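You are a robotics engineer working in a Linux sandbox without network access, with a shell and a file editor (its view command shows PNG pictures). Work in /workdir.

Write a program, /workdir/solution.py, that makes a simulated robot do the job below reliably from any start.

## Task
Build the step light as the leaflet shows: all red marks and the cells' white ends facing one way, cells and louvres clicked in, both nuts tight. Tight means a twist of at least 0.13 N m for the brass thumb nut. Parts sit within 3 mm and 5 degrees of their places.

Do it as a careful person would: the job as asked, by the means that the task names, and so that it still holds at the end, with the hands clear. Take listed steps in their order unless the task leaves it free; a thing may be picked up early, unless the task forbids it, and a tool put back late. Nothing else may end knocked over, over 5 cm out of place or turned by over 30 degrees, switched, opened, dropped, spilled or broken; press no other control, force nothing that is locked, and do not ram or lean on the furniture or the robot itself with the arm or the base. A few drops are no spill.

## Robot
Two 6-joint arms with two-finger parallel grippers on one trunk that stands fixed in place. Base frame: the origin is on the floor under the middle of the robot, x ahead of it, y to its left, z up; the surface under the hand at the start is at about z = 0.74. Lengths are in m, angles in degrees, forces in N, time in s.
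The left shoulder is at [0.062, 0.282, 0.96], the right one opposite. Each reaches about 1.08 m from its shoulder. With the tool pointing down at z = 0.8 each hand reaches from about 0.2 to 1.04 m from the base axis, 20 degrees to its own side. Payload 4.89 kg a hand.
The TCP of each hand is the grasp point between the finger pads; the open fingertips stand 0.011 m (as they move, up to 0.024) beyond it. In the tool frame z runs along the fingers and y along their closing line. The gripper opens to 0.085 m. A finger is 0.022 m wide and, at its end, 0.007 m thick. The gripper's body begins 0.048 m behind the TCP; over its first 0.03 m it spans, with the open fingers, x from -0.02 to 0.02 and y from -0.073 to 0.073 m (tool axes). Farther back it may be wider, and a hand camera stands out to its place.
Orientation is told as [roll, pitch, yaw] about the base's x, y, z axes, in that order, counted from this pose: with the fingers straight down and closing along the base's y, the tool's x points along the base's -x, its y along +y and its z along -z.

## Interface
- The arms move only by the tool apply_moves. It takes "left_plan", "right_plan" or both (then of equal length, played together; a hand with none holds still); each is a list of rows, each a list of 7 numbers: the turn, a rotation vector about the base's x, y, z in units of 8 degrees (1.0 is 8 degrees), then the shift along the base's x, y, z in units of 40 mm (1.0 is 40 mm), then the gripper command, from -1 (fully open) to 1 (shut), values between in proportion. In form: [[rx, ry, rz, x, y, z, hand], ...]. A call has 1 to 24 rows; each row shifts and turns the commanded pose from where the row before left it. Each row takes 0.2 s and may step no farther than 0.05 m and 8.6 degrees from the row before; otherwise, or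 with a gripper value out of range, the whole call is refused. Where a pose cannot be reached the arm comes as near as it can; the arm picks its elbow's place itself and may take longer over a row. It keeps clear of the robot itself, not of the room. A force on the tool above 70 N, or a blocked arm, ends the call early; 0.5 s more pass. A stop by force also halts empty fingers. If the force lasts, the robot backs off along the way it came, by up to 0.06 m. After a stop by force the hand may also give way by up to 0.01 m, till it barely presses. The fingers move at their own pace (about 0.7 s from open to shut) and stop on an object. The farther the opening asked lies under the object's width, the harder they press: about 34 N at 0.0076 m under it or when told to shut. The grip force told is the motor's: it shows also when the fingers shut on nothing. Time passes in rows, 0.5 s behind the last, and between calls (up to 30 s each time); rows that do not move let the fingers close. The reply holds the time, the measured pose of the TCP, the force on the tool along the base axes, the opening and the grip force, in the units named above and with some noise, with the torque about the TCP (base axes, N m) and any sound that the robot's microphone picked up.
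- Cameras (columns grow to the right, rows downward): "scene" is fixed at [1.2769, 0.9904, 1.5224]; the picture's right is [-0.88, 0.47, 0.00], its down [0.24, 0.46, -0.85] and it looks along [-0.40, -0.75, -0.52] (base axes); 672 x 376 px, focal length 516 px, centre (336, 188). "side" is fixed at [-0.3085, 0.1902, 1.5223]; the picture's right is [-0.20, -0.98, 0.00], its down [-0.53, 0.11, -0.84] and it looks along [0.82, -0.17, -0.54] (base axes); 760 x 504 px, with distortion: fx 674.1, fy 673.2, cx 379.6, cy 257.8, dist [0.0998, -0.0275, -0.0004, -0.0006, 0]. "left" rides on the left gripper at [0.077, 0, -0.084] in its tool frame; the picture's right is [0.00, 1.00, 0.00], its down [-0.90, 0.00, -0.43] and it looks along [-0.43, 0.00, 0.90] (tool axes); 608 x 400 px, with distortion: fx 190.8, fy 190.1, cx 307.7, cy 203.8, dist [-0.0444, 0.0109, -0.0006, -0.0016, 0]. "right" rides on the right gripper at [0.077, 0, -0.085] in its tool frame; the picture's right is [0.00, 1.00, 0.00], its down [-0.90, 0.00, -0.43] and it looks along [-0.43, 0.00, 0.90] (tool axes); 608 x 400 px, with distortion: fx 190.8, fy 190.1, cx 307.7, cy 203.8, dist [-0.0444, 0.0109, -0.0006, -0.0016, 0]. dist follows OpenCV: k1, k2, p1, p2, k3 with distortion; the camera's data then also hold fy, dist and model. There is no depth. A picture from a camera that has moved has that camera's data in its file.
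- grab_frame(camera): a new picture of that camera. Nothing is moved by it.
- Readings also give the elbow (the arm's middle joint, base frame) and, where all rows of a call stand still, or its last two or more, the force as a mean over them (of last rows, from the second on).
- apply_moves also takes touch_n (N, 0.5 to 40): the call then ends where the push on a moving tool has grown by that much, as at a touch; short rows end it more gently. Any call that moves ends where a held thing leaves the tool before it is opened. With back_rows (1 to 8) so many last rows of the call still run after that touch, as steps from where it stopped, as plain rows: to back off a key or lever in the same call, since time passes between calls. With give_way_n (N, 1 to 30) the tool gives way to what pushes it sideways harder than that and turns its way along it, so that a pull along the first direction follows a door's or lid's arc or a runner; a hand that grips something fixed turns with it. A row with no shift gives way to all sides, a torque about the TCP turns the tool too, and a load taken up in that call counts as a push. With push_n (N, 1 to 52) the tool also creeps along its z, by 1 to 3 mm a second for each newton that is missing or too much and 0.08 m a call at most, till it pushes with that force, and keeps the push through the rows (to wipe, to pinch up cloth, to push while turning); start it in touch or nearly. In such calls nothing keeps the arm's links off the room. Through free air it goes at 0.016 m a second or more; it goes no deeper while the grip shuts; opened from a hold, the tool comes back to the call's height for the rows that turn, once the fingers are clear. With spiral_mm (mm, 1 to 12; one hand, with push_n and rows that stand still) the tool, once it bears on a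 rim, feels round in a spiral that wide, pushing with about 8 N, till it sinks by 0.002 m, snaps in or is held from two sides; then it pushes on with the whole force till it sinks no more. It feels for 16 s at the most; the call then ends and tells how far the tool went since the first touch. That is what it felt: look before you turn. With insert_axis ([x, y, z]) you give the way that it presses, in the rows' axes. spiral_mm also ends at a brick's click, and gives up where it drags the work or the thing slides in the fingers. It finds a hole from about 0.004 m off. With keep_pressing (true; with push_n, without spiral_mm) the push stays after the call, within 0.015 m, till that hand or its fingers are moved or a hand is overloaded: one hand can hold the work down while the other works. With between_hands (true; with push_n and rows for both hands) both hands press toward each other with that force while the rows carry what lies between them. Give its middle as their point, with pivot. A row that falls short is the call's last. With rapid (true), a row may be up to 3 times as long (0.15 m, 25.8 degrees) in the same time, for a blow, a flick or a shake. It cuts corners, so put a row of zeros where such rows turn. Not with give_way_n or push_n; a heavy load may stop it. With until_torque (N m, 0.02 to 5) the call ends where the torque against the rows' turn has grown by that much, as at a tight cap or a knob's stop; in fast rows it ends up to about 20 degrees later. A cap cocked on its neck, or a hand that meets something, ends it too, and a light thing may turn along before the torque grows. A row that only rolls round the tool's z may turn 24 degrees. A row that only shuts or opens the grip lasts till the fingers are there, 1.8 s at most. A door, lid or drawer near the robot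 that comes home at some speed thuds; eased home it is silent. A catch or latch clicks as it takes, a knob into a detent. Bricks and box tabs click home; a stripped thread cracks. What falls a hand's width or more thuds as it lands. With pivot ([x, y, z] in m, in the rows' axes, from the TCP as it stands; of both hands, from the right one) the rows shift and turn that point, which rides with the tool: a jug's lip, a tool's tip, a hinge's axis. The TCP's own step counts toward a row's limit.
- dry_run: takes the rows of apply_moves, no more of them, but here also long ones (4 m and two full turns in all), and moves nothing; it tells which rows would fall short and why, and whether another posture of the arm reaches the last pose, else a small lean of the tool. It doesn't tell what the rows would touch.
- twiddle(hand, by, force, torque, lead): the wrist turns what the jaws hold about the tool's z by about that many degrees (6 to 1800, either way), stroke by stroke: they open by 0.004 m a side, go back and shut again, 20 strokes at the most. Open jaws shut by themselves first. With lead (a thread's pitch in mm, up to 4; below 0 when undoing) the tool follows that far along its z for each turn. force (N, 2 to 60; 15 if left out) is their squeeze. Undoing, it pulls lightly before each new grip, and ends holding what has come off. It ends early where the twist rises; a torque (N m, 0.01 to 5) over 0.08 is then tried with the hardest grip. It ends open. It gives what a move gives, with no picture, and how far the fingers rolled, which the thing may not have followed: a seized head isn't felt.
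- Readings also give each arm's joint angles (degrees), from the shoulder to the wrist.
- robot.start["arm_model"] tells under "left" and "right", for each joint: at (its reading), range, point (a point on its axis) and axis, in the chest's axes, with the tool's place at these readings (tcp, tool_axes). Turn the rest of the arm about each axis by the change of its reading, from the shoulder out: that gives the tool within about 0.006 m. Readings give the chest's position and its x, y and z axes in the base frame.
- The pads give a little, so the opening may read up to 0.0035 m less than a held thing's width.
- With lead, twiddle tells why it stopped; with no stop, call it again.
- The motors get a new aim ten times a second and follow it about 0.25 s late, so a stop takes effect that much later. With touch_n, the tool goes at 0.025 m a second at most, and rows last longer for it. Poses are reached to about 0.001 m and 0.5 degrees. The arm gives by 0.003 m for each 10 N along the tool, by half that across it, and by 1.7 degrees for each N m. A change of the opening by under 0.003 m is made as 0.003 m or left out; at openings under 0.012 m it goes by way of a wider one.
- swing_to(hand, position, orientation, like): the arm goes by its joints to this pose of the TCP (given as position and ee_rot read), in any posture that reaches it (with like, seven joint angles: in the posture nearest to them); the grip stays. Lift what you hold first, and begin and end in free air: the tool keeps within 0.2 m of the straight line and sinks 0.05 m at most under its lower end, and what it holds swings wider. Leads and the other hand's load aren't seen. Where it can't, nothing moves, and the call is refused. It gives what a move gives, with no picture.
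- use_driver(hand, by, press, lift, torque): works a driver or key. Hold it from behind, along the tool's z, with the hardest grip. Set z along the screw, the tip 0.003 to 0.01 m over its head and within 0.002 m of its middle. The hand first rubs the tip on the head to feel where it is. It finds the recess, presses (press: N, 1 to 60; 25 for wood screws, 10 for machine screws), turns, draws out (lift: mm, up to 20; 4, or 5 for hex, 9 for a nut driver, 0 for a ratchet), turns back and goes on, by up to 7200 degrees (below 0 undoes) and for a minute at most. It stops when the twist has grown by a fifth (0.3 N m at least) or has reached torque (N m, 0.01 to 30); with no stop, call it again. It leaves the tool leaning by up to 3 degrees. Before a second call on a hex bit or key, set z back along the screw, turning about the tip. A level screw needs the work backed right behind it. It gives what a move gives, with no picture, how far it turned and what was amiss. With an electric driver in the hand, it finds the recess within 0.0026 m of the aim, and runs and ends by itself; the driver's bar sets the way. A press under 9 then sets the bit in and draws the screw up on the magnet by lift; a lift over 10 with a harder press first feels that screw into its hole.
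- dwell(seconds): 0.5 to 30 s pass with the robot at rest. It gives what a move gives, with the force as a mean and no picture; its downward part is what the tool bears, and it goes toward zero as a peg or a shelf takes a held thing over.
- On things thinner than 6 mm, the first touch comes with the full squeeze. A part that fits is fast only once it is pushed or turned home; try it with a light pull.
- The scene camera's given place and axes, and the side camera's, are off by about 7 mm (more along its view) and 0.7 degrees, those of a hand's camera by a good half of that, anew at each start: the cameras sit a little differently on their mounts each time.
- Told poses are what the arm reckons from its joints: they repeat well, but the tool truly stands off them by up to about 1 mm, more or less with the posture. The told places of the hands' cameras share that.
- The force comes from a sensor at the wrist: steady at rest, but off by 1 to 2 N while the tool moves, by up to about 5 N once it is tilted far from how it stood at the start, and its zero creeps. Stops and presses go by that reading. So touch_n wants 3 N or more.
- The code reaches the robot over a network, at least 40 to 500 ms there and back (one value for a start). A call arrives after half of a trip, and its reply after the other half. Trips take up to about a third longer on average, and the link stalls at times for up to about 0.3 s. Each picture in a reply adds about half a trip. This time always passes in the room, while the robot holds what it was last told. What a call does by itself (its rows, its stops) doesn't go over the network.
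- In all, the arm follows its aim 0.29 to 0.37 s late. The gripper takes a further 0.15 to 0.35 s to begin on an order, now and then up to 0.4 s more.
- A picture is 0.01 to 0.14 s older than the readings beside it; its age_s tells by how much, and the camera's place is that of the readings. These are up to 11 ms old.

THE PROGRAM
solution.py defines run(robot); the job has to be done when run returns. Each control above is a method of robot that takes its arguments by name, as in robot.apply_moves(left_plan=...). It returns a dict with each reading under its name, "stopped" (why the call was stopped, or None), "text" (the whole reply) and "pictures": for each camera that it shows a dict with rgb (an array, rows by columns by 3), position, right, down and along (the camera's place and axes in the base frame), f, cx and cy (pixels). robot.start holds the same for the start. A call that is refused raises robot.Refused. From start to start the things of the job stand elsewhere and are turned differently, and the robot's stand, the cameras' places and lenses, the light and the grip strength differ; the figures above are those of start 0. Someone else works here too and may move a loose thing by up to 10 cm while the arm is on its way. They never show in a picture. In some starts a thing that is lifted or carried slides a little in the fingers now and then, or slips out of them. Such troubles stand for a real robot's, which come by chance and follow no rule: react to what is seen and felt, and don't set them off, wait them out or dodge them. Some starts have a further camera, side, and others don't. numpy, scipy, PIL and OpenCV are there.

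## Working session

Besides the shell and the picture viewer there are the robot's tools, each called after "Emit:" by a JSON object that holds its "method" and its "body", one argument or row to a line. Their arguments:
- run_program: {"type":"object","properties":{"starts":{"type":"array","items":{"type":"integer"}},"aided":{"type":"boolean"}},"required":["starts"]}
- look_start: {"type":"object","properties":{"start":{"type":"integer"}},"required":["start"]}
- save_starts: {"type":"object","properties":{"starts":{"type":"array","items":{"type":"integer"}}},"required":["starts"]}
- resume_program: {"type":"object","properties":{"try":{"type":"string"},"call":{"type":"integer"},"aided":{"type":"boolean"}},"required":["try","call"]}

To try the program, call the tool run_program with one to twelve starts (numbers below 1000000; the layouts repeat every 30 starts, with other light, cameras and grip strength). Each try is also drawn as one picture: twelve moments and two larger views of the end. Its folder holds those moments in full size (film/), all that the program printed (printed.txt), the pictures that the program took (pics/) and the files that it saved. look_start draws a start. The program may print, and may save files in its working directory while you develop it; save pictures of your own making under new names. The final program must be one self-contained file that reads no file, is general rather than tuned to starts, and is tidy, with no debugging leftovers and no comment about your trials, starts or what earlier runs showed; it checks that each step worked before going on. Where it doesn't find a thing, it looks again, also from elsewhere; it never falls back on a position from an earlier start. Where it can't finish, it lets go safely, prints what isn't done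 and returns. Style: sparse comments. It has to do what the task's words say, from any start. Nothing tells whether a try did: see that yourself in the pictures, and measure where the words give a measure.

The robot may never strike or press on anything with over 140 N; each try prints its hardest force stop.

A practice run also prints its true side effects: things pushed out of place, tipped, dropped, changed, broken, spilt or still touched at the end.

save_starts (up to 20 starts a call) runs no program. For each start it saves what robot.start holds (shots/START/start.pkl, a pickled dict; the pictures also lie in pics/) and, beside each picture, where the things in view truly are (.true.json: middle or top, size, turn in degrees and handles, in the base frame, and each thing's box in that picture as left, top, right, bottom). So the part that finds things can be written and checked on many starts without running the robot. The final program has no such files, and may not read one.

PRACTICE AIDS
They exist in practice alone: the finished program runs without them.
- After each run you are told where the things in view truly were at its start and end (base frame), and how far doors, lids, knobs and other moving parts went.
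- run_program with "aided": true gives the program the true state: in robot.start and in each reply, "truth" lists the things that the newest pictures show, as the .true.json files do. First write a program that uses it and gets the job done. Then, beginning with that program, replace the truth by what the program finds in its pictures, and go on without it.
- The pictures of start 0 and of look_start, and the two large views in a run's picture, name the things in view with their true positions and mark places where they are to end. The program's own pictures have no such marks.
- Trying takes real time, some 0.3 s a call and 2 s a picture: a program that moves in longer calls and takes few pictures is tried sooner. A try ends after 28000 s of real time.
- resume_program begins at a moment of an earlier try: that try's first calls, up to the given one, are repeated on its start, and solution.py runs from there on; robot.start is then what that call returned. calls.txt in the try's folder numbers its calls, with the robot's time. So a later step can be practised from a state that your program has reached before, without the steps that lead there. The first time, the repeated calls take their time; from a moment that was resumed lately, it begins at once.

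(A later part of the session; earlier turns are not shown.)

```bash
cd /workdir; cat src/50_see.py src/40_parts.py
```

```text
def share(material, points, shots, poses):
    """How many of the spots show the material, from 0 to 1, for each of the poses."""
    x, y, z = np.moveaxis(np.float32(poses[..., :3, :]) @ np.float32(np.c_[points, np.ones(len(points))].T), -2, 0)
    found = seen = 0.0
    for shot in shots:
        index = shot.plan_index(x, y, z)
        found = found + shot.materials()[material.lstrip("-")].ravel()[index].sum(-1, np.float32) / 255
        seen = seen + shot.materials()["seen"].ravel()[index].sum(-1, np.float32) / 255
    if material[0] == "-":
        found = seen - found
    doubt = 0.35 * np.maximum(len(points) - seen, 0)
    return (found + 0.3 * doubt) / (seen + doubt)


def placings(x, y, z, yaws):
    """Level poses for each place (rows) and yaw (columns)."""
    poses = np.tile(np.float32(twist(np.outer(yaws, [0, 0, 0, 0, 0, 1]))), (len(x), 1, 1, 1))
    poses[..., 0, 3], poses[..., 1, 3], poses[..., 2, 3] = x[:, None], y[:, None], z
    return poses


def likeness(kind, shots, poses, clutter=0.0):
    """How well the pictures fit the part in each pose. With clutter, what lies round it counts for less."""
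    score = 1.0
    for k, (material, points) in enumerate(kind.looks):
        floor = clutter if k and (material == "wood" or material[0] == "-") else 0.0
        score = score * (floor + (1 - floor) * share(material, points, shots, poses)) ** (0.5 if material == "red" else 1)
    return score ** (3 / len(kind.looks))


def search(kind, shots, centre, radius, z, most=1, least=0.3, clutter=0.0):
    """The likeliest level poses of the kind within the radius, as (likeness, pose), the best first."""
    step = max(2.0, min(kind.size[:2].min() / 6, 12))
    x, y = [g.ravel() + c for g, c in zip(np.meshgrid(*[np.arange(-radius, radius + 1, step)] * 2), centre)]
    keep = np.hypot(x - centre[0], y - centre[1]) <= radius
    for material, points, enough in kind.hints:
        keep[keep] = share(material, points, shots, placings(x[keep], y[keep], z, [0]))[:, 0] > enough
    x, y = x[keep], y[keep]
    turn = min(12.0, np.degrees(2.5 * step / kind.size[:2].max()))
    yaws = np.arange(0, max(kind.period, 1), turn)
    if not len(x):
        return []
    scores = np.vstack([likeness(kind, shots, placings(x[k:k + 400], y[k:k + 400], z, yaws), clutter) for k in range(0, len(x), 400)])
    best, found = scores.max(1), []
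    for _ in range(most + 2):
        i = best.argmax()
        if best[i] < 0.5 * least:
            break
        fx, fy = [g.ravel() + c for g, c in zip(np.meshgrid(*[np.linspace(-step, step, 7)] * 2), (x[i], y[i]))]
        fine_yaws = yaws[scores[i].argmax()] + (np.linspace(-turn, turn, 9) if kind.period else np.zeros(1))
        fine = likeness(kind, shots, placings(fx, fy, z, fine_yaws), clutter)
        weight = np.maximum(fine - 0.93 * fine.max(), 1e-12)
        weight /= weight.sum()
        if fine.max() >= least:
            found.append((fine.max(), pose(weight.sum(1) @ fx, weight.sum(1) @ fy, z, weight.sum(0) @ fine_yaws)))
        best[np.hypot(x - x[i], y - y[i]) < max(kind.size[:2].min(), kind.size[:2].max() / 2)] = 0
    return sorted(found, key=lambda f: -f[0])[:most]


def settle(kind, shots, T):
    """The likeliest pose near a guess, at any height and slant, as (likeness, pose)."""
    middle, random = pose(z=kind.size[2] / 2), np.random.default_rng(0)
    mean, spread = np.zeros(6), np.diag(np.square([6, 6, 6, 0.01 if kind.rolls else 12, 12, 8]))
    for _ in range(14):
        tries = random.multivariate_normal(mean, spread, 600)
        poses = T @ middle @ twist(tries) @ inv(middle)
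        scores = likeness(kind, shots, poses, 0.5) * poses[:, 2, 2] * (poses[:, 2, 3] > TABLE - 2)
        best = tries[scores.argsort()[-70:]]
        mean, spread = best.mean(0), 0.4 * spread + 0.6 * np.cov(best.T)
    return np.sort(scores)[-70], T @ middle @ twist(mean) @ inv(middle)


def search_askew(kind, shots, centre, radius):
    """Where pictures from different sides show the kind, however it has fallen, as (likeness, pose), the best first."""
    rough = [f for z in range(0, 55, 6) for f in search(kind, shots, centre, radius, TABLE + z, 5, 0.15, 0.5)]
    found = []
    for _, T in sorted(rough, key=lambda f: -f[0]):
        if len(found) < 8 and all(apart(T, U) > 16 for _, U in found):
            found.append(settle(kind, shots, T))
    return sorted(found, key=lambda f: -f[0])


def side_shown(plate, shots, T):
    """The plate or its back, whichever the pictures show."""
    material, plain = plate.looks[0]
    return plate.back if share(material, plate.features, shots, T) > 0.6 * share(material, plain, shots, T) else plate


class EdgeView:
    """A part's edges as one picture should show them, and the picture's gradients across them."""

    def __init__(self, kind, T, shot, solids, span):
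        self.shot = shot
        rows = kind.edges(apply(inv(T), shot.camera[:3, 3]))
        masked = [(U, grown(other.boxes, 1.5)) for U, other in shot.masked if other is not kind]
        rows = rows[shot.sees(apply(T, rows[:, :3]), [(T, kind.boxes[1:]), *solids, *masked])]
        self.points, self.count = rows[:, :3], len(rows)
        if not self.count:
            return
        self.pixels = shot.project(apply(T, self.points))
        along = shot.project(apply(T, self.points + 0.1 * rows[:, 3:6])) - self.pixels
        along /= np.linalg.norm(along, axis=1, keepdims=True) + 1e-9
        outward = shot.project(apply(T, self.points + 0.01 * rows[:, 6:9])) - self.pixels
        self.normal = along[:, ::-1] * [1, -1]
        self.normal *= np.where((self.normal * outward).sum(1) < 0, -1, 1)[:, None]
        steps = np.arange(-span - 0.75, span + 0.76, 0.25)
        across = self.pixels[:, None] + steps[:, None] * self.normal[:, None]
        colours = sum(sample(shot.rgb, across + k * along[:, None], cv2.INTER_CUBIC) for k in (-1, 0, 1)) / 3
        profile = np.einsum("nsc,nc->ns", colours, rows[:, 9:12])
        self.rise = cv2.GaussianBlur(profile[:, 6:] - profile[:, :-6], (0, 1), 1.2)
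        self.steps = steps[3:-3]

    def offsets(self, T, camera=None):
        """How far each sample would lie from where it was laid, along its normal."""
        return ((self.shot.project(apply(T, self.points), camera) - self.pixels) * self.normal).sum(1)

    def slopes(self, T):
        return np.stack([(self.offsets(T @ twist(0.01 * e)) - self.offsets(T)) / 0.01 for e in np.eye(6)], 1)

    def camera_slopes(self, T):
        return np.stack([(self.offsets(T, self.shot.camera @ twist(0.01 * e)) - self.offsets(T)) / 0.01 for e in np.eye(6)], 1)

    def match(self, width):
        """The offset of the edge found for each sample, and its weight."""
        rise, i = self.rise, np.arange(self.count)
        peak = (rise[:, 1:-1] >= rise[:, :-2]) & (rise[:, 1:-1] > rise[:, 2:])
        k = 1 + (peak * np.maximum(rise, 0)[:, 1:-1] * np.exp(-0.5 * (self.steps[1:-1] / width) ** 2)).argmax(1)
        a, b, c = rise[i, k - 1], rise[i, k], rise[i, k + 1]
        offset = self.steps[k] + 0.25 * np.clip(0.5 * (a - c) / np.minimum(a - 2 * b + c, -1e-6), -1, 1)
        return offset, ramp(b, 3, 14) * peak[i, k - 1]


class Fit:
    """A part's pose from its edges. Spread is how far the guess may be off in each of the part's six freedoms."""

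    def __init__(self, kind, guess, shots, spread, solids=(), sweep=None):
        self.pose, self.support, self.count, self.error = guess, 0.0, 0, np.array(spread, float)
        lay = lambda span: [v for v in (EdgeView(kind, self.pose, s, solids, span) for s in shots) if v.count]
        if sweep is not None:
            self.sweep(lay(16), sweep)
        stiffness, fringe = np.diag(1 / np.r_[spread, 0.15] ** 2), 0.0
        for width in (2.5, 1.8, 1.2, 1.0, 0.8, 0.8):
            self.views = lay(np.ceil(2 * width))
            if not self.views:
                return
            slopes = np.vstack([np.c_[v.slopes(self.pose), np.ones(v.count)] for v in self.views])
            offset, strength = np.hstack([v.match(width) for v in self.views])
            state = np.r_[untwist(inv(guess) @ self.pose), 0.0]
            change = np.r_[np.zeros(6), fringe]
            for _ in range(4):
                miss = offset - slopes @ change
                weight = strength / (1 + (miss / (0.45 * width)) ** 2) / 0.5 ** 2
                normal = slopes.T @ (slopes * weight[:, None]) + stiffness
                change = np.linalg.solve(normal, slopes.T @ (weight * offset) - stiffness @ state)
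            self.pose, fringe = self.pose @ twist(change[:6]), change[6]
        self.count = len(miss)
        matched = (abs(miss) < 0.8) * np.sqrt(strength)
        # The long edges alone would also match a part that has been shifted along its length.
        ends = matched[abs(slopes[:, 0]) > 0.7 * abs(slopes[:, 1])]
        self.support = float(min(matched.mean(), 2.5 * ends.mean() if len(ends) > 8 else 1))
        self.error = np.sqrt(np.diag(np.linalg.inv(normal)))[:6]

    def sweep(self, views, ranges):
        """Tries a grid of poses round the guess and keeps the one whose edges rise most."""
        if not views:
            return
        slopes = np.vstack([v.slopes(self.pose) for v in views])
        rise = np.vstack([np.sqrt(ramp(v.rise, 3, 40)) for v in views])
        counts = np.clip(np.ceil(np.array(ranges) * np.percentile(abs(slopes), 90, axis=0)), 0, 10).astype(int)
        grid = np.array(list(itertools.product(*[np.linspace(-r, r, 2 * n + 1) if n else [0] for r, n in zip(ranges, counts)])))
        index = lambda slope: np.rint((grid @ slope - views[0].steps[0]) * 4).astype(int)
        total = sum(profile.take(index(slope), mode="clip") for profile, slope in zip(rise, slopes))
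        self.pose = self.pose @ twist(grid[total.argmax()])


ON_TABLE = (3.0, 3.0, 0.01, 0.01, 0.01, 4.0)
CALIBRATION_VIEWS = [pose(20, 0, 100), pose(60, 0, 170), pose(30, 60, 95), pose(10, -50, 95, pitch=-20),
                     pose(0, 70, 100, yaw=90), pose(0, -70, 100, yaw=-90)]


def fit_askew(kind, guess, shots, solids):
    """Fits a part in all its freedoms, and lays it level where that fits as well."""
    spread = (3.0, 3.0, 3.0, 0.01 if kind.rolls else 5.0, 5.0, 4.0)
    fit = Fit(kind, guess, shots, spread, solids, sweep=(2, 2, 3, 0, 0, 2))
    heights = apply(fit.pose, corners(kind.boxes[0])[::2])[:, 2]
    middle = max(TABLE, heights.mean())
    z = min((TABLE, TABLE + kind.lies_at), key=lambda z: abs(middle - z))
    level = Fit(kind, levelled(fit.pose, z), shots, ON_TABLE, solids)
    flat = np.ptp(heights) < 2.0 or middle < TABLE + 0.8
    propped = not Relief(solids, 0).clear(apply(level.pose, lattice(kind.boxes[0], 8) + [0, 0, 0.7]))
    as_good = level.support > fit.support - (0.06 if propped else 0.18)
    if (flat and abs(middle - z) < 1.2) or (abs(heights - z).max() < 7 and as_good):
        return level
    return Fit(kind, levelled(fit.pose, middle), shots, ON_TABLE, solids) if flat else fit


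def adjust(hand, kind, guess, shots, solids):
    """Shifts the hand's camera and a part together until the pictures agree; returns the part's pose."""
    T, fringe = guess, 0.0
    stiffness = np.diag(1 / np.array([30, 30, 0.01, 0.01, 0.01, 30, 4, 4, 5, 0.6, 0.6, 0.6, 0.15]) ** 2)
    loose = (4.0, 4.0, 4.0, 0.6, 0.6, 4.0)
    seen = [Fit(kind, near, [shot], loose, solids, sweep=(5, 5, 7, 0, 0, 2))
            for shot in shots for _, near in search(kind, [shot], T[:2, 3], 25, TABLE, least=0.1) or [(0, T)]]
    targets = [(view, view.offsets(fit.pose)) for fit in seen if fit.support > 0.5 for view in fit.views]
    for width in (None, None, 1.2, 1.0, 0.8, 0.8) if len(targets) > 3 else ():
        if width:
            views = [v for v in (EdgeView(kind, T, shot, solids, 3) for shot in shots) if v.count]
            offset, strength = np.hstack([v.match(width) for v in views])
        else:
            views = [view for view, _ in targets]
            offset = np.hstack([found - view.offsets(T) for view, found in targets])
            strength = np.ones(len(offset))
        slopes = np.vstack([np.c_[v.slopes(T), v.camera_slopes(T), np.ones(v.count)] for v in views])
        state = np.r_[untwist(inv(guess) @ T), untwist(hand.lens_fix), 0.0]
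        change = np.r_[np.zeros(12), fringe]
        for _ in range(6):
            miss = offset - slopes @ change
            weight = strength / (1 + (miss / (0.45 * (width or 3))) ** 2) / 0.5 ** 2
            normal = slopes.T @ (slopes * weight[:, None]) + stiffness
            change = np.linalg.solve(normal, slopes.T @ (weight * offset) - stiffness @ state)
        T, hand.lens_fix, fringe = T @ twist(change[:6]), hand.lens_fix @ twist(change[6:12]), change[12]
    return T


def calibrate(hand, thing, T, shots, solids):
    """Finds how the hand's camera truly sits, and where a part lies, if each of the pictures bears that out."""
    for _ in range(4):
        T = adjust(hand, thing.kind, T, shots, solids)
        views = [v for v in (EdgeView(thing.kind, T, shot, solids, 3) for shot in shots) if v.count > 30]
        supports = [np.mean((abs(offset) < 1.2) * np.sqrt(strength)) for offset, strength in (v.match(1.0) for v in views)]
        if len(views) > 3 and min(supports) > 0.65:
            hand.calibrated, thing.pose = True, T
            return
    hand.lens_fix = np.eye(4)


# Colour mixes that rise across an edge, going out of the named material.
OUT_OF_GREY, OUT_OF_GREEN, OUT_OF_RED = (1, 0, -1), (1, -1, 0), (-1, 1, 0)
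OUT_OF_BLACK, OUT_OF_WHITE, OUT_OF_BRASS, INTO_HOLE = (0.4, 0.4, 0.4), (0.5, 0, -1.5), (-0.8, 0, 1.4), (-0.5, -0.5, -0.5)


def edge(a, b, outward, mix, spacing=3.0):
    """Samples along an edge; each row holds a point, the tangent, the way out and the colour mix."""
    a, b = np.array(a, float), np.array(b, float)
    length = np.linalg.norm(b - a)
    count = max(2, int(length / spacing))
    points = a + np.outer(np.linspace(0.8 / length, 1 - 0.8 / length, count), b - a)
    return np.c_[points, np.tile(np.r_[(b - a) / length, outward, mix], (count, 1))]


def polygon(corners, z, mix, spacing=3.0):
    """The edges of a level polygon; going round it anticlockwise, the way out is to the right."""
    pairs = zip(corners, corners[1:] + corners[:1])
    return np.vstack([edge((*a, z), (*b, z), (b[1] - a[1], a[0] - b[0], 0), mix, spacing) for a, b in pairs])


def oblong(x, y):
    return [(-x, -y), (x, -y), (x, y), (-x, y)]


def hole(x, y, z, radius, mix=INTO_HOLE, count=12):
    c, s = np.cos(np.arange(count) * 2 * np.pi / count), np.sin(np.arange(count) * 2 * np.pi / count)
    zero = 0 * c
    return np.c_[x + radius * c, y + radius * s, z + zero, -s, c, zero, -c, -s, zero, np.tile(mix, (count, 1))]


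def box_outline(b, eye, mix, spacing=3.0):
    """The edges of a box that lie on its silhouette."""
    rows = []
    for i, j, k in ((0, 1, 2), (1, 2, 0), (2, 0, 1)):
        for sj, sk in itertools.product((0, 1), repeat=2):
            facing = [(eye[axis] - b[s, axis]) * (2 * s - 1) > 0 for axis, s in ((j, sj), (k, sk))]
            if facing[0] != facing[1]:
                ends, outward = np.zeros((2, 3)), np.zeros(3)
                ends[:, i], ends[:, j], ends[:, k] = b[:, i], b[sj, j], b[sk, k]
                outward[[j, k]] = 2 * sj - 1, 2 * sk - 1
                rows.append(edge(*ends, outward, mix, spacing))
    return np.vstack(rows)


def drum_outline(start, end, radius, eye, mix, spacing=2.0, ends=("cap", "cap")):
    """The silhouette of a cylinder; each end is a cap, a seam on its surface or None."""
    start, end = np.array(start, float), np.array(end, float)
    axis = (end - start) / np.linalg.norm(end - start)
    towards = eye - start - axis * ((eye - start) @ axis)
    distance = max(np.linalg.norm(towards), 1e-6)
    towards, rows = towards / distance, [np.zeros((0, 12))]
    across = np.cross(axis, towards)
    limit = np.arccos(min(1, radius / distance))
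    if distance > radius:
        for s in (-1, 1):
            out = np.cos(limit) * towards + s * np.sin(limit) * across
            rows.append(edge(start + radius * out, end + radius * out, out, mix, spacing))
    for centre, way, style in ((start, -axis, ends[0]), (end, axis, ends[1])):
        for angle in np.arange(-np.pi, np.pi, spacing / radius):
            out = np.cos(angle) * towards + np.sin(angle) * across
            if style == "seam" and abs(angle) < limit - 0.3:
                rows.append(np.r_[centre + radius * out, np.cross(axis, out), way, mix])
            elif style == "cap" and (abs(angle) < limit) != ((eye - centre) @ way > 0):
                rows.append(np.r_[centre + radius * out, np.cross(axis, out), out + way, mix])
    return np.vstack(rows)


def housing_edges(eye):
    """The rim where it is grey and stands out against the table."""
    rows = box_outline(box(-112, 112, -29, 29, 0, 18), eye, OUT_OF_GREY)
    return rows[(rows[:, 2] > 17.9) & ((rows[:, 0] < 91) | ((rows[:, 0] > 111.5) & (abs(rows[:, 1]) < 25)))]


def cover_edges(eye):
    s = np.sign(eye[0])
    return np.vstack([polygon(oblong(111.6, 28.6), 30, OUT_OF_GREY), hole(100.9 * s, 0, 30, 3.7, OUT_OF_GREY),
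                      edge((70 * s, -14, 30), (70 * s, 14, 30), (-s, 0, 0), OUT_OF_GREY),
                      polygon([(74, -10.3), (86.8, 0), (74, 10.3)], 30, OUT_OF_RED)])


def overturned_cover_edges(eye):
    return np.vstack([box_outline(box(-112, 112, -29, 29, 5, 35), eye, OUT_OF_GREY), polygon(oblong(70, 14)[::-1], 6.5, OUT_OF_GREY)])


def plate_edges(thickness, mix):
    return lambda eye: box_outline(box(-93, 93, -18, 18, 0, thickness), eye, mix)


def reflector_edges(eye):
    return polygon(oblong(93, 18), 10, OUT_OF_WHITE)


def cell_edges(eye):
    return np.vstack([drum_outline((-25, 0, 7), (10.5, 0, 7), 7, eye, OUT_OF_GREEN, 1.5, ("cap", "seam")),
                      drum_outline((10.5, 0, 7), (23.3, 0, 7), 7, eye, OUT_OF_GREY, 1.5, (None, "cap"))])


def louvre_edges(eye, upright=True):
    rows = box_outline(box(-10, 10, -27, 27, 0, 10.5), eye, OUT_OF_BLACK, 1.5)
    rows = rows[(abs(rows[:, 1]) > 17) | (upright & (rows[:, 0] < -9) & (rows[:, 2] > 10))]
    return np.vstack([rows, hole(0, -21.5, 10.5, 2.6), hole(0, 21.5, 10.5, 2.6)])


def standing_louvre_edges(eye):
    rows = box_outline(box(-5.25, 5.25, -27, 27, 0, 20), eye, OUT_OF_BLACK, 1.5)
    return rows[abs(rows[:, 1]) > 17]


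def nut_edges(eye):
    return np.vstack([drum_outline((0, 0, 0), (0, 0, 12), 10.8, eye, OUT_OF_BRASS, 1.5), hole(0, 0, 12, 3.2)])


def standing_nut_edges(eye):
    return drum_outline((-6, 0, 11), (6, 0, 11), 10.8, eye, OUT_OF_BRASS, 1.5)


def spots(xs, ys, z):
    return np.array([(x, y, z) for x in xs for y in ys], float)


def fence(x, y, z, along=7, across=2):
    """Spots round an oblong."""
    return np.vstack([spots(np.linspace(-x + 6, x - 6, along), (-y, y), z),
                      spots((-x, x), np.linspace(-y / 2, y / 2, across), z)])


class Grip:
    """How a part is held: its width there, the fingertips' height over its underside, and how much higher will do."""

    def __init__(self, width, tips, leeway, shifts=(0,), lean=0, yaws=(0, 180)):
        self.width, self.tips, self.leeway, self.shifts, self.lean, self.yaws = width, tips, leeway, shifts, lean, yaws


class Kind:
    """A kind of thing. Its looks are groups of spots with the material that they show (or with "-", don't).

    Its hints are rings of spots with the least share of a material; they tell where to search.
    It is put into the assembly with the first of its grips.
    """

    def __init__(self, name, size, looks=(), edges=None, grips=(), boxes=None, hints=None, period=360, lies_at=0.0, rolls=False):
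        self.name, self.size, self.looks, self.edges, self.grips = name, np.array(size, float), looks, edges, grips
        self.period, self.lies_at, self.rolls, self.long = period, lies_at, rolls, size[0] > 100
        self.boxes = boxes or [box(-size[0] / 2, size[0] / 2, -size[1] / 2, size[1] / 2, 0, size[2])]
        self.hints = hints or [(name, circle(min(size[:2]) / 2.5, points[0, 2]), 0.34) for name, points in looks[:1]]
        self.part, self.aspects, self.back = self, [self], None

    def fallen(self, size, looks, edges, grips, tip=0, period=180, **more):
        """A way that the part may lie after a fall. A small part is righted by tipping it so far about its y."""
        aspect = Kind(self.name, size, looks, edges, grips, period=period, **more)
        aspect.part = self
        aspect.tipped = pose(z=abs(pose(pitch=tip)[2, :3]) @ aspect.size / 2, pitch=tip) @ pose(z=-size[2] / 2)
        return aspect

    def add_aspect(self, *description, **more):
        """Adds a way of lying that can be told by sight."""
        self.aspects.append(self.fallen(*description, **more))

    def add_back(self, features):
        """Adds a plate's other side, which is plain where its face has features."""
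        self.back, self.features = copy.copy(self), features

    def turns(self, T):
        """The poses in which the part looks the same."""
        return [T @ pose(yaw=yaw) for yaw in range(0, 360, self.period or 15)]

    def turned_like(self, T, other):
        return max(self.turns(T), key=lambda U: U[:3, 0] @ other[:3, 0])


def plate(name, thickness, material, edges, tips, leeway):
    looks = [(material, np.vstack([fence(88, 14, thickness, 9), spots((-72, -36, 0, 36, 72), (0,), thickness)])),
             ("-" + material, spots(np.linspace(-80, 80, 7), (-25, 25), thickness / 2)),
             ("-" + material, spots((-100, 100), (-10, 0, 10), thickness / 2)),
             (material, spots((-80, 80), (-10, 0, 10), thickness))]
    grips = [Grip(36, tips, leeway, shifts=(0, -20, 20, -36, 36), lean=20), Grip(36, tips, leeway, shifts=(-58, 58))]
    return Kind(name, (186, 36, thickness), looks, edges, grips, period=180, lies_at=10.0)


CLEARING = ("wood", circle(70, 0, 16), 0.27)
HOUSING = Kind("housing", (224, 58, 18),
               [("-wood", fence(108, 25, 14, 11)), ("wood", spots(np.linspace(-100, 100, 9), (-38, 38), 9)),
                ("wood", spots((-122, 122), (-20, -10, 10, 20), 9)), ("grey", spots(np.linspace(-100, 80, 7), (-25, 25), 14)),
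                ("red", np.vstack([spots((100,), (-20, -13, 13, 20), 4), spots((98, 106), (-27.5, 27.5), 18)]))],
               housing_edges, [Grip(58, 4, 5, shifts=(0, -20, 20))],
               boxes=[box(-112, 112, -29, 29, 0, 18), box(-92, 92, -10, 10, 0, 23)]
               + [box(s * x0, s * x1, -r, r, 0, z) for s in (-1, 1) for x0, x1, r, z in ((84, 107, 5.5, 44), (98, 104, 3, 58))],
               hints=[("-wood", circle(23, 14), 0.34), CLEARING])
COVER = Kind("cover", (224, 58, 30),
             [("grey", np.vstack([fence(107, 23, 30, 11), spots((-90, -80, 93), (-12, 12), 30)])),
              ("-grey", np.vstack([spots(np.linspace(-100, 100, 7), (-35, 35), 30), spots((-118, 118), (-15, 15), 30)])),
              ("-grey", spots((-36, 0, 36), (-9, 0, 9), 27)), ("red", spots((77, 80), (-2.5, 2.5), 30))],
             cover_edges, [Grip(58, 14, 7, shifts=(0, -15, 15, -30, 30), lean=15)],
             hints=[("grey", circle(23, 30), 0.34), CLEARING])
BOARD = plate("board", 2.0, "green", plate_edges(2, OUT_OF_GREEN), -5.0, 6.7)
REFLECTOR = plate("reflector", 10.0, "white", reflector_edges, -4.0, 10)
LENS = plate("lens", 6.0, "blue", plate_edges(6, OUT_OF_GREY), -2.5, 6)
CELL = Kind("cell", (50, 14, 14),
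            [("green", spots(np.linspace(-21, 8, 5), (-3.5, 0, 3.5), 9)), ("grey", spots((15, 18, 21), (-3, 0, 3), 9)),
             ("-green", fence(31, 11.5, 7, 6)), ("-grey", spots((15, 21), (-12, 12), 7))],
            cell_edges, [Grip(14, 2.5, 3), Grip(49, 2.5, 4, shifts=(0, -7, 7), yaws=(90, 270))], lies_at=6.0, rolls=True)
LOUVRE = Kind("louvre", (20, 54, 10.5),
              [("black", np.vstack([spots((-6, -1), (-22, -11, 0, 11, 22), 9), spots((6,), (-22, 22), 9)])),
               ("wood", np.vstack([spots((-17, 17), (-22, -8, 8, 22), 5), spots((-5, 5), (-34, 34), 5)])),
               ("red", spots((7.5,), (-11, -4, 4, 11), 4))],
              louvre_edges, [Grip(54, 2.0, 4), Grip(20, 1.5, 5, shifts=(-21, 21), yaws=(90, 270))])
NUT = Kind("nut", (22, 22, 12), [("brass", circle(7, 10)), ("-brass", circle(16.5, 6, 10)), ("wood", circle(21, 6, 10))],
           nut_edges, [Grip(22, 2.5, 4, yaws=(0,)), Grip(22, 2.5, 4, shifts=(-6, 6), yaws=(0,))], period=0)

BOARD.add_back(spots((-54, -18, 18, 54), (0,), 2))
COVER.add_aspect((224, 58, 35),
                 [("grey", np.vstack([fence(100, 21, 15, 11), spots((-90, -80, 80, 90), (-12, 12), 8)])),
                  ("-grey", np.vstack([spots(np.linspace(-100, 100, 7), (-35, 35), 35), spots((-118, 118), (-15, 15), 35)])),
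                  ("wood", spots((-36, 0, 36), (-6, 0, 6), 6)), ("-red", spots((-80, -77, 77, 80), (-2.5, 2.5), 30))],
                 overturned_cover_edges, [Grip(58, 19, 7, shifts=(0, -15, 15, -30, 30), lean=15)], hints=COVER.hints)
LOUVRE.add_aspect(LOUVRE.size,
                  [("black", spots((-6, 0, 6), (-22, -11, 0, 11, 22), 7)), LOUVRE.looks[1],
                   ("-red", spots((-7.5, 7.5), (-11, -4, 4, 11), 4))],
                  functools.partial(louvre_edges, upright=False), [Grip(54, 1.5, 4, (0, -4, 4), 50), LOUVRE.grips[1]], tip=80)
LOUVRE.add_aspect((10.5, 54, 20),
                  [("black", np.vstack([spots((-2.5, 2.5), (-24, -20, 20, 24), z) for z in (2, 18)])),
                   ("wood", np.vstack([spots((-14, 14), (-22, -8, 8, 22), 10), spots((0,), (-37, 37), 10)])),
                   ("-wood", spots((0,), (-12, -6, 0, 6, 12), 10))],
                  standing_louvre_edges, [Grip(54, 6, 5, (0, -4, 4), 35), Grip(10.5, 6, 6, (-21, 21), yaws=(90, 270))], tip=60)
NUT.add_aspect((12, 22, 22), [("brass", np.vstack([spots((-3, 3), (-6, 0, 6), z) for z in (5, 17)])),
                              ("-brass", fence(14, 17, 11, 2)), ("wood", circle(24, 11, 10))],
               standing_nut_edges, [Grip(22, 3, 4, (0, -4, 4), 35), Grip(12, 6, 6, yaws=(90, 270))], tip=60, rolls=True)
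UPTURNED_NUT = NUT.fallen(NUT.size, NUT.looks, nut_edges, [Grip(22, 1.5, 4, (0, -4, 4), 50, yaws=(0,))], tip=85, period=0)

CELL_REST = Kind("cell rest", (70, 120, 4))
PLATE_REST = Kind("plate rest", (130, 195, 10), boxes=[box(-65, 65, -97, 97, 0, 3)] + [box(x - 4, x + 4, -97, 97, 0, 9.5) for x in (-58, 58)])

# The leaflet's frame lies in the middle of its foot, with y towards where it leans.
LEAFLET_RUN, LEAFLET_TOP = 193.0, 265.0
SLOPE = np.array([0, LEAFLET_RUN, LEAFLET_TOP]) / LEAFLET_TOP


def on_leaflet(xs, heights):
    return np.array([(x, 0, 0) + z * SLOPE for x in xs for z in heights])


LEAFLET = Kind("leaflet", (420, LEAFLET_RUN, LEAFLET_TOP),
               [("paper", on_leaflet(np.linspace(-195, 195, 9), (7,))), ("wood", spots(np.linspace(-195, 195, 9), (-12,), 0)),
                ("paper", on_leaflet((-200, 200), (15, 45, 90, 150, 210))), ("-paper", on_leaflet((-224, 224), (8, 25, 45))),
                ("wood", on_leaflet((-224, 224), (4, 15))), ("-wood", on_leaflet((-140, 0, 140), (40, 100, 160, 220)))],
               boxes=[box(-215, 215, z * SLOPE[1] - 3, LEAFLET_RUN + 10, z, z + 15) for z in np.arange(0, LEAFLET_TOP, 15)],
               hints=[("paper", circle(14, 7), 0.15), ("wood", circle(14, 0), 0.2)])
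```

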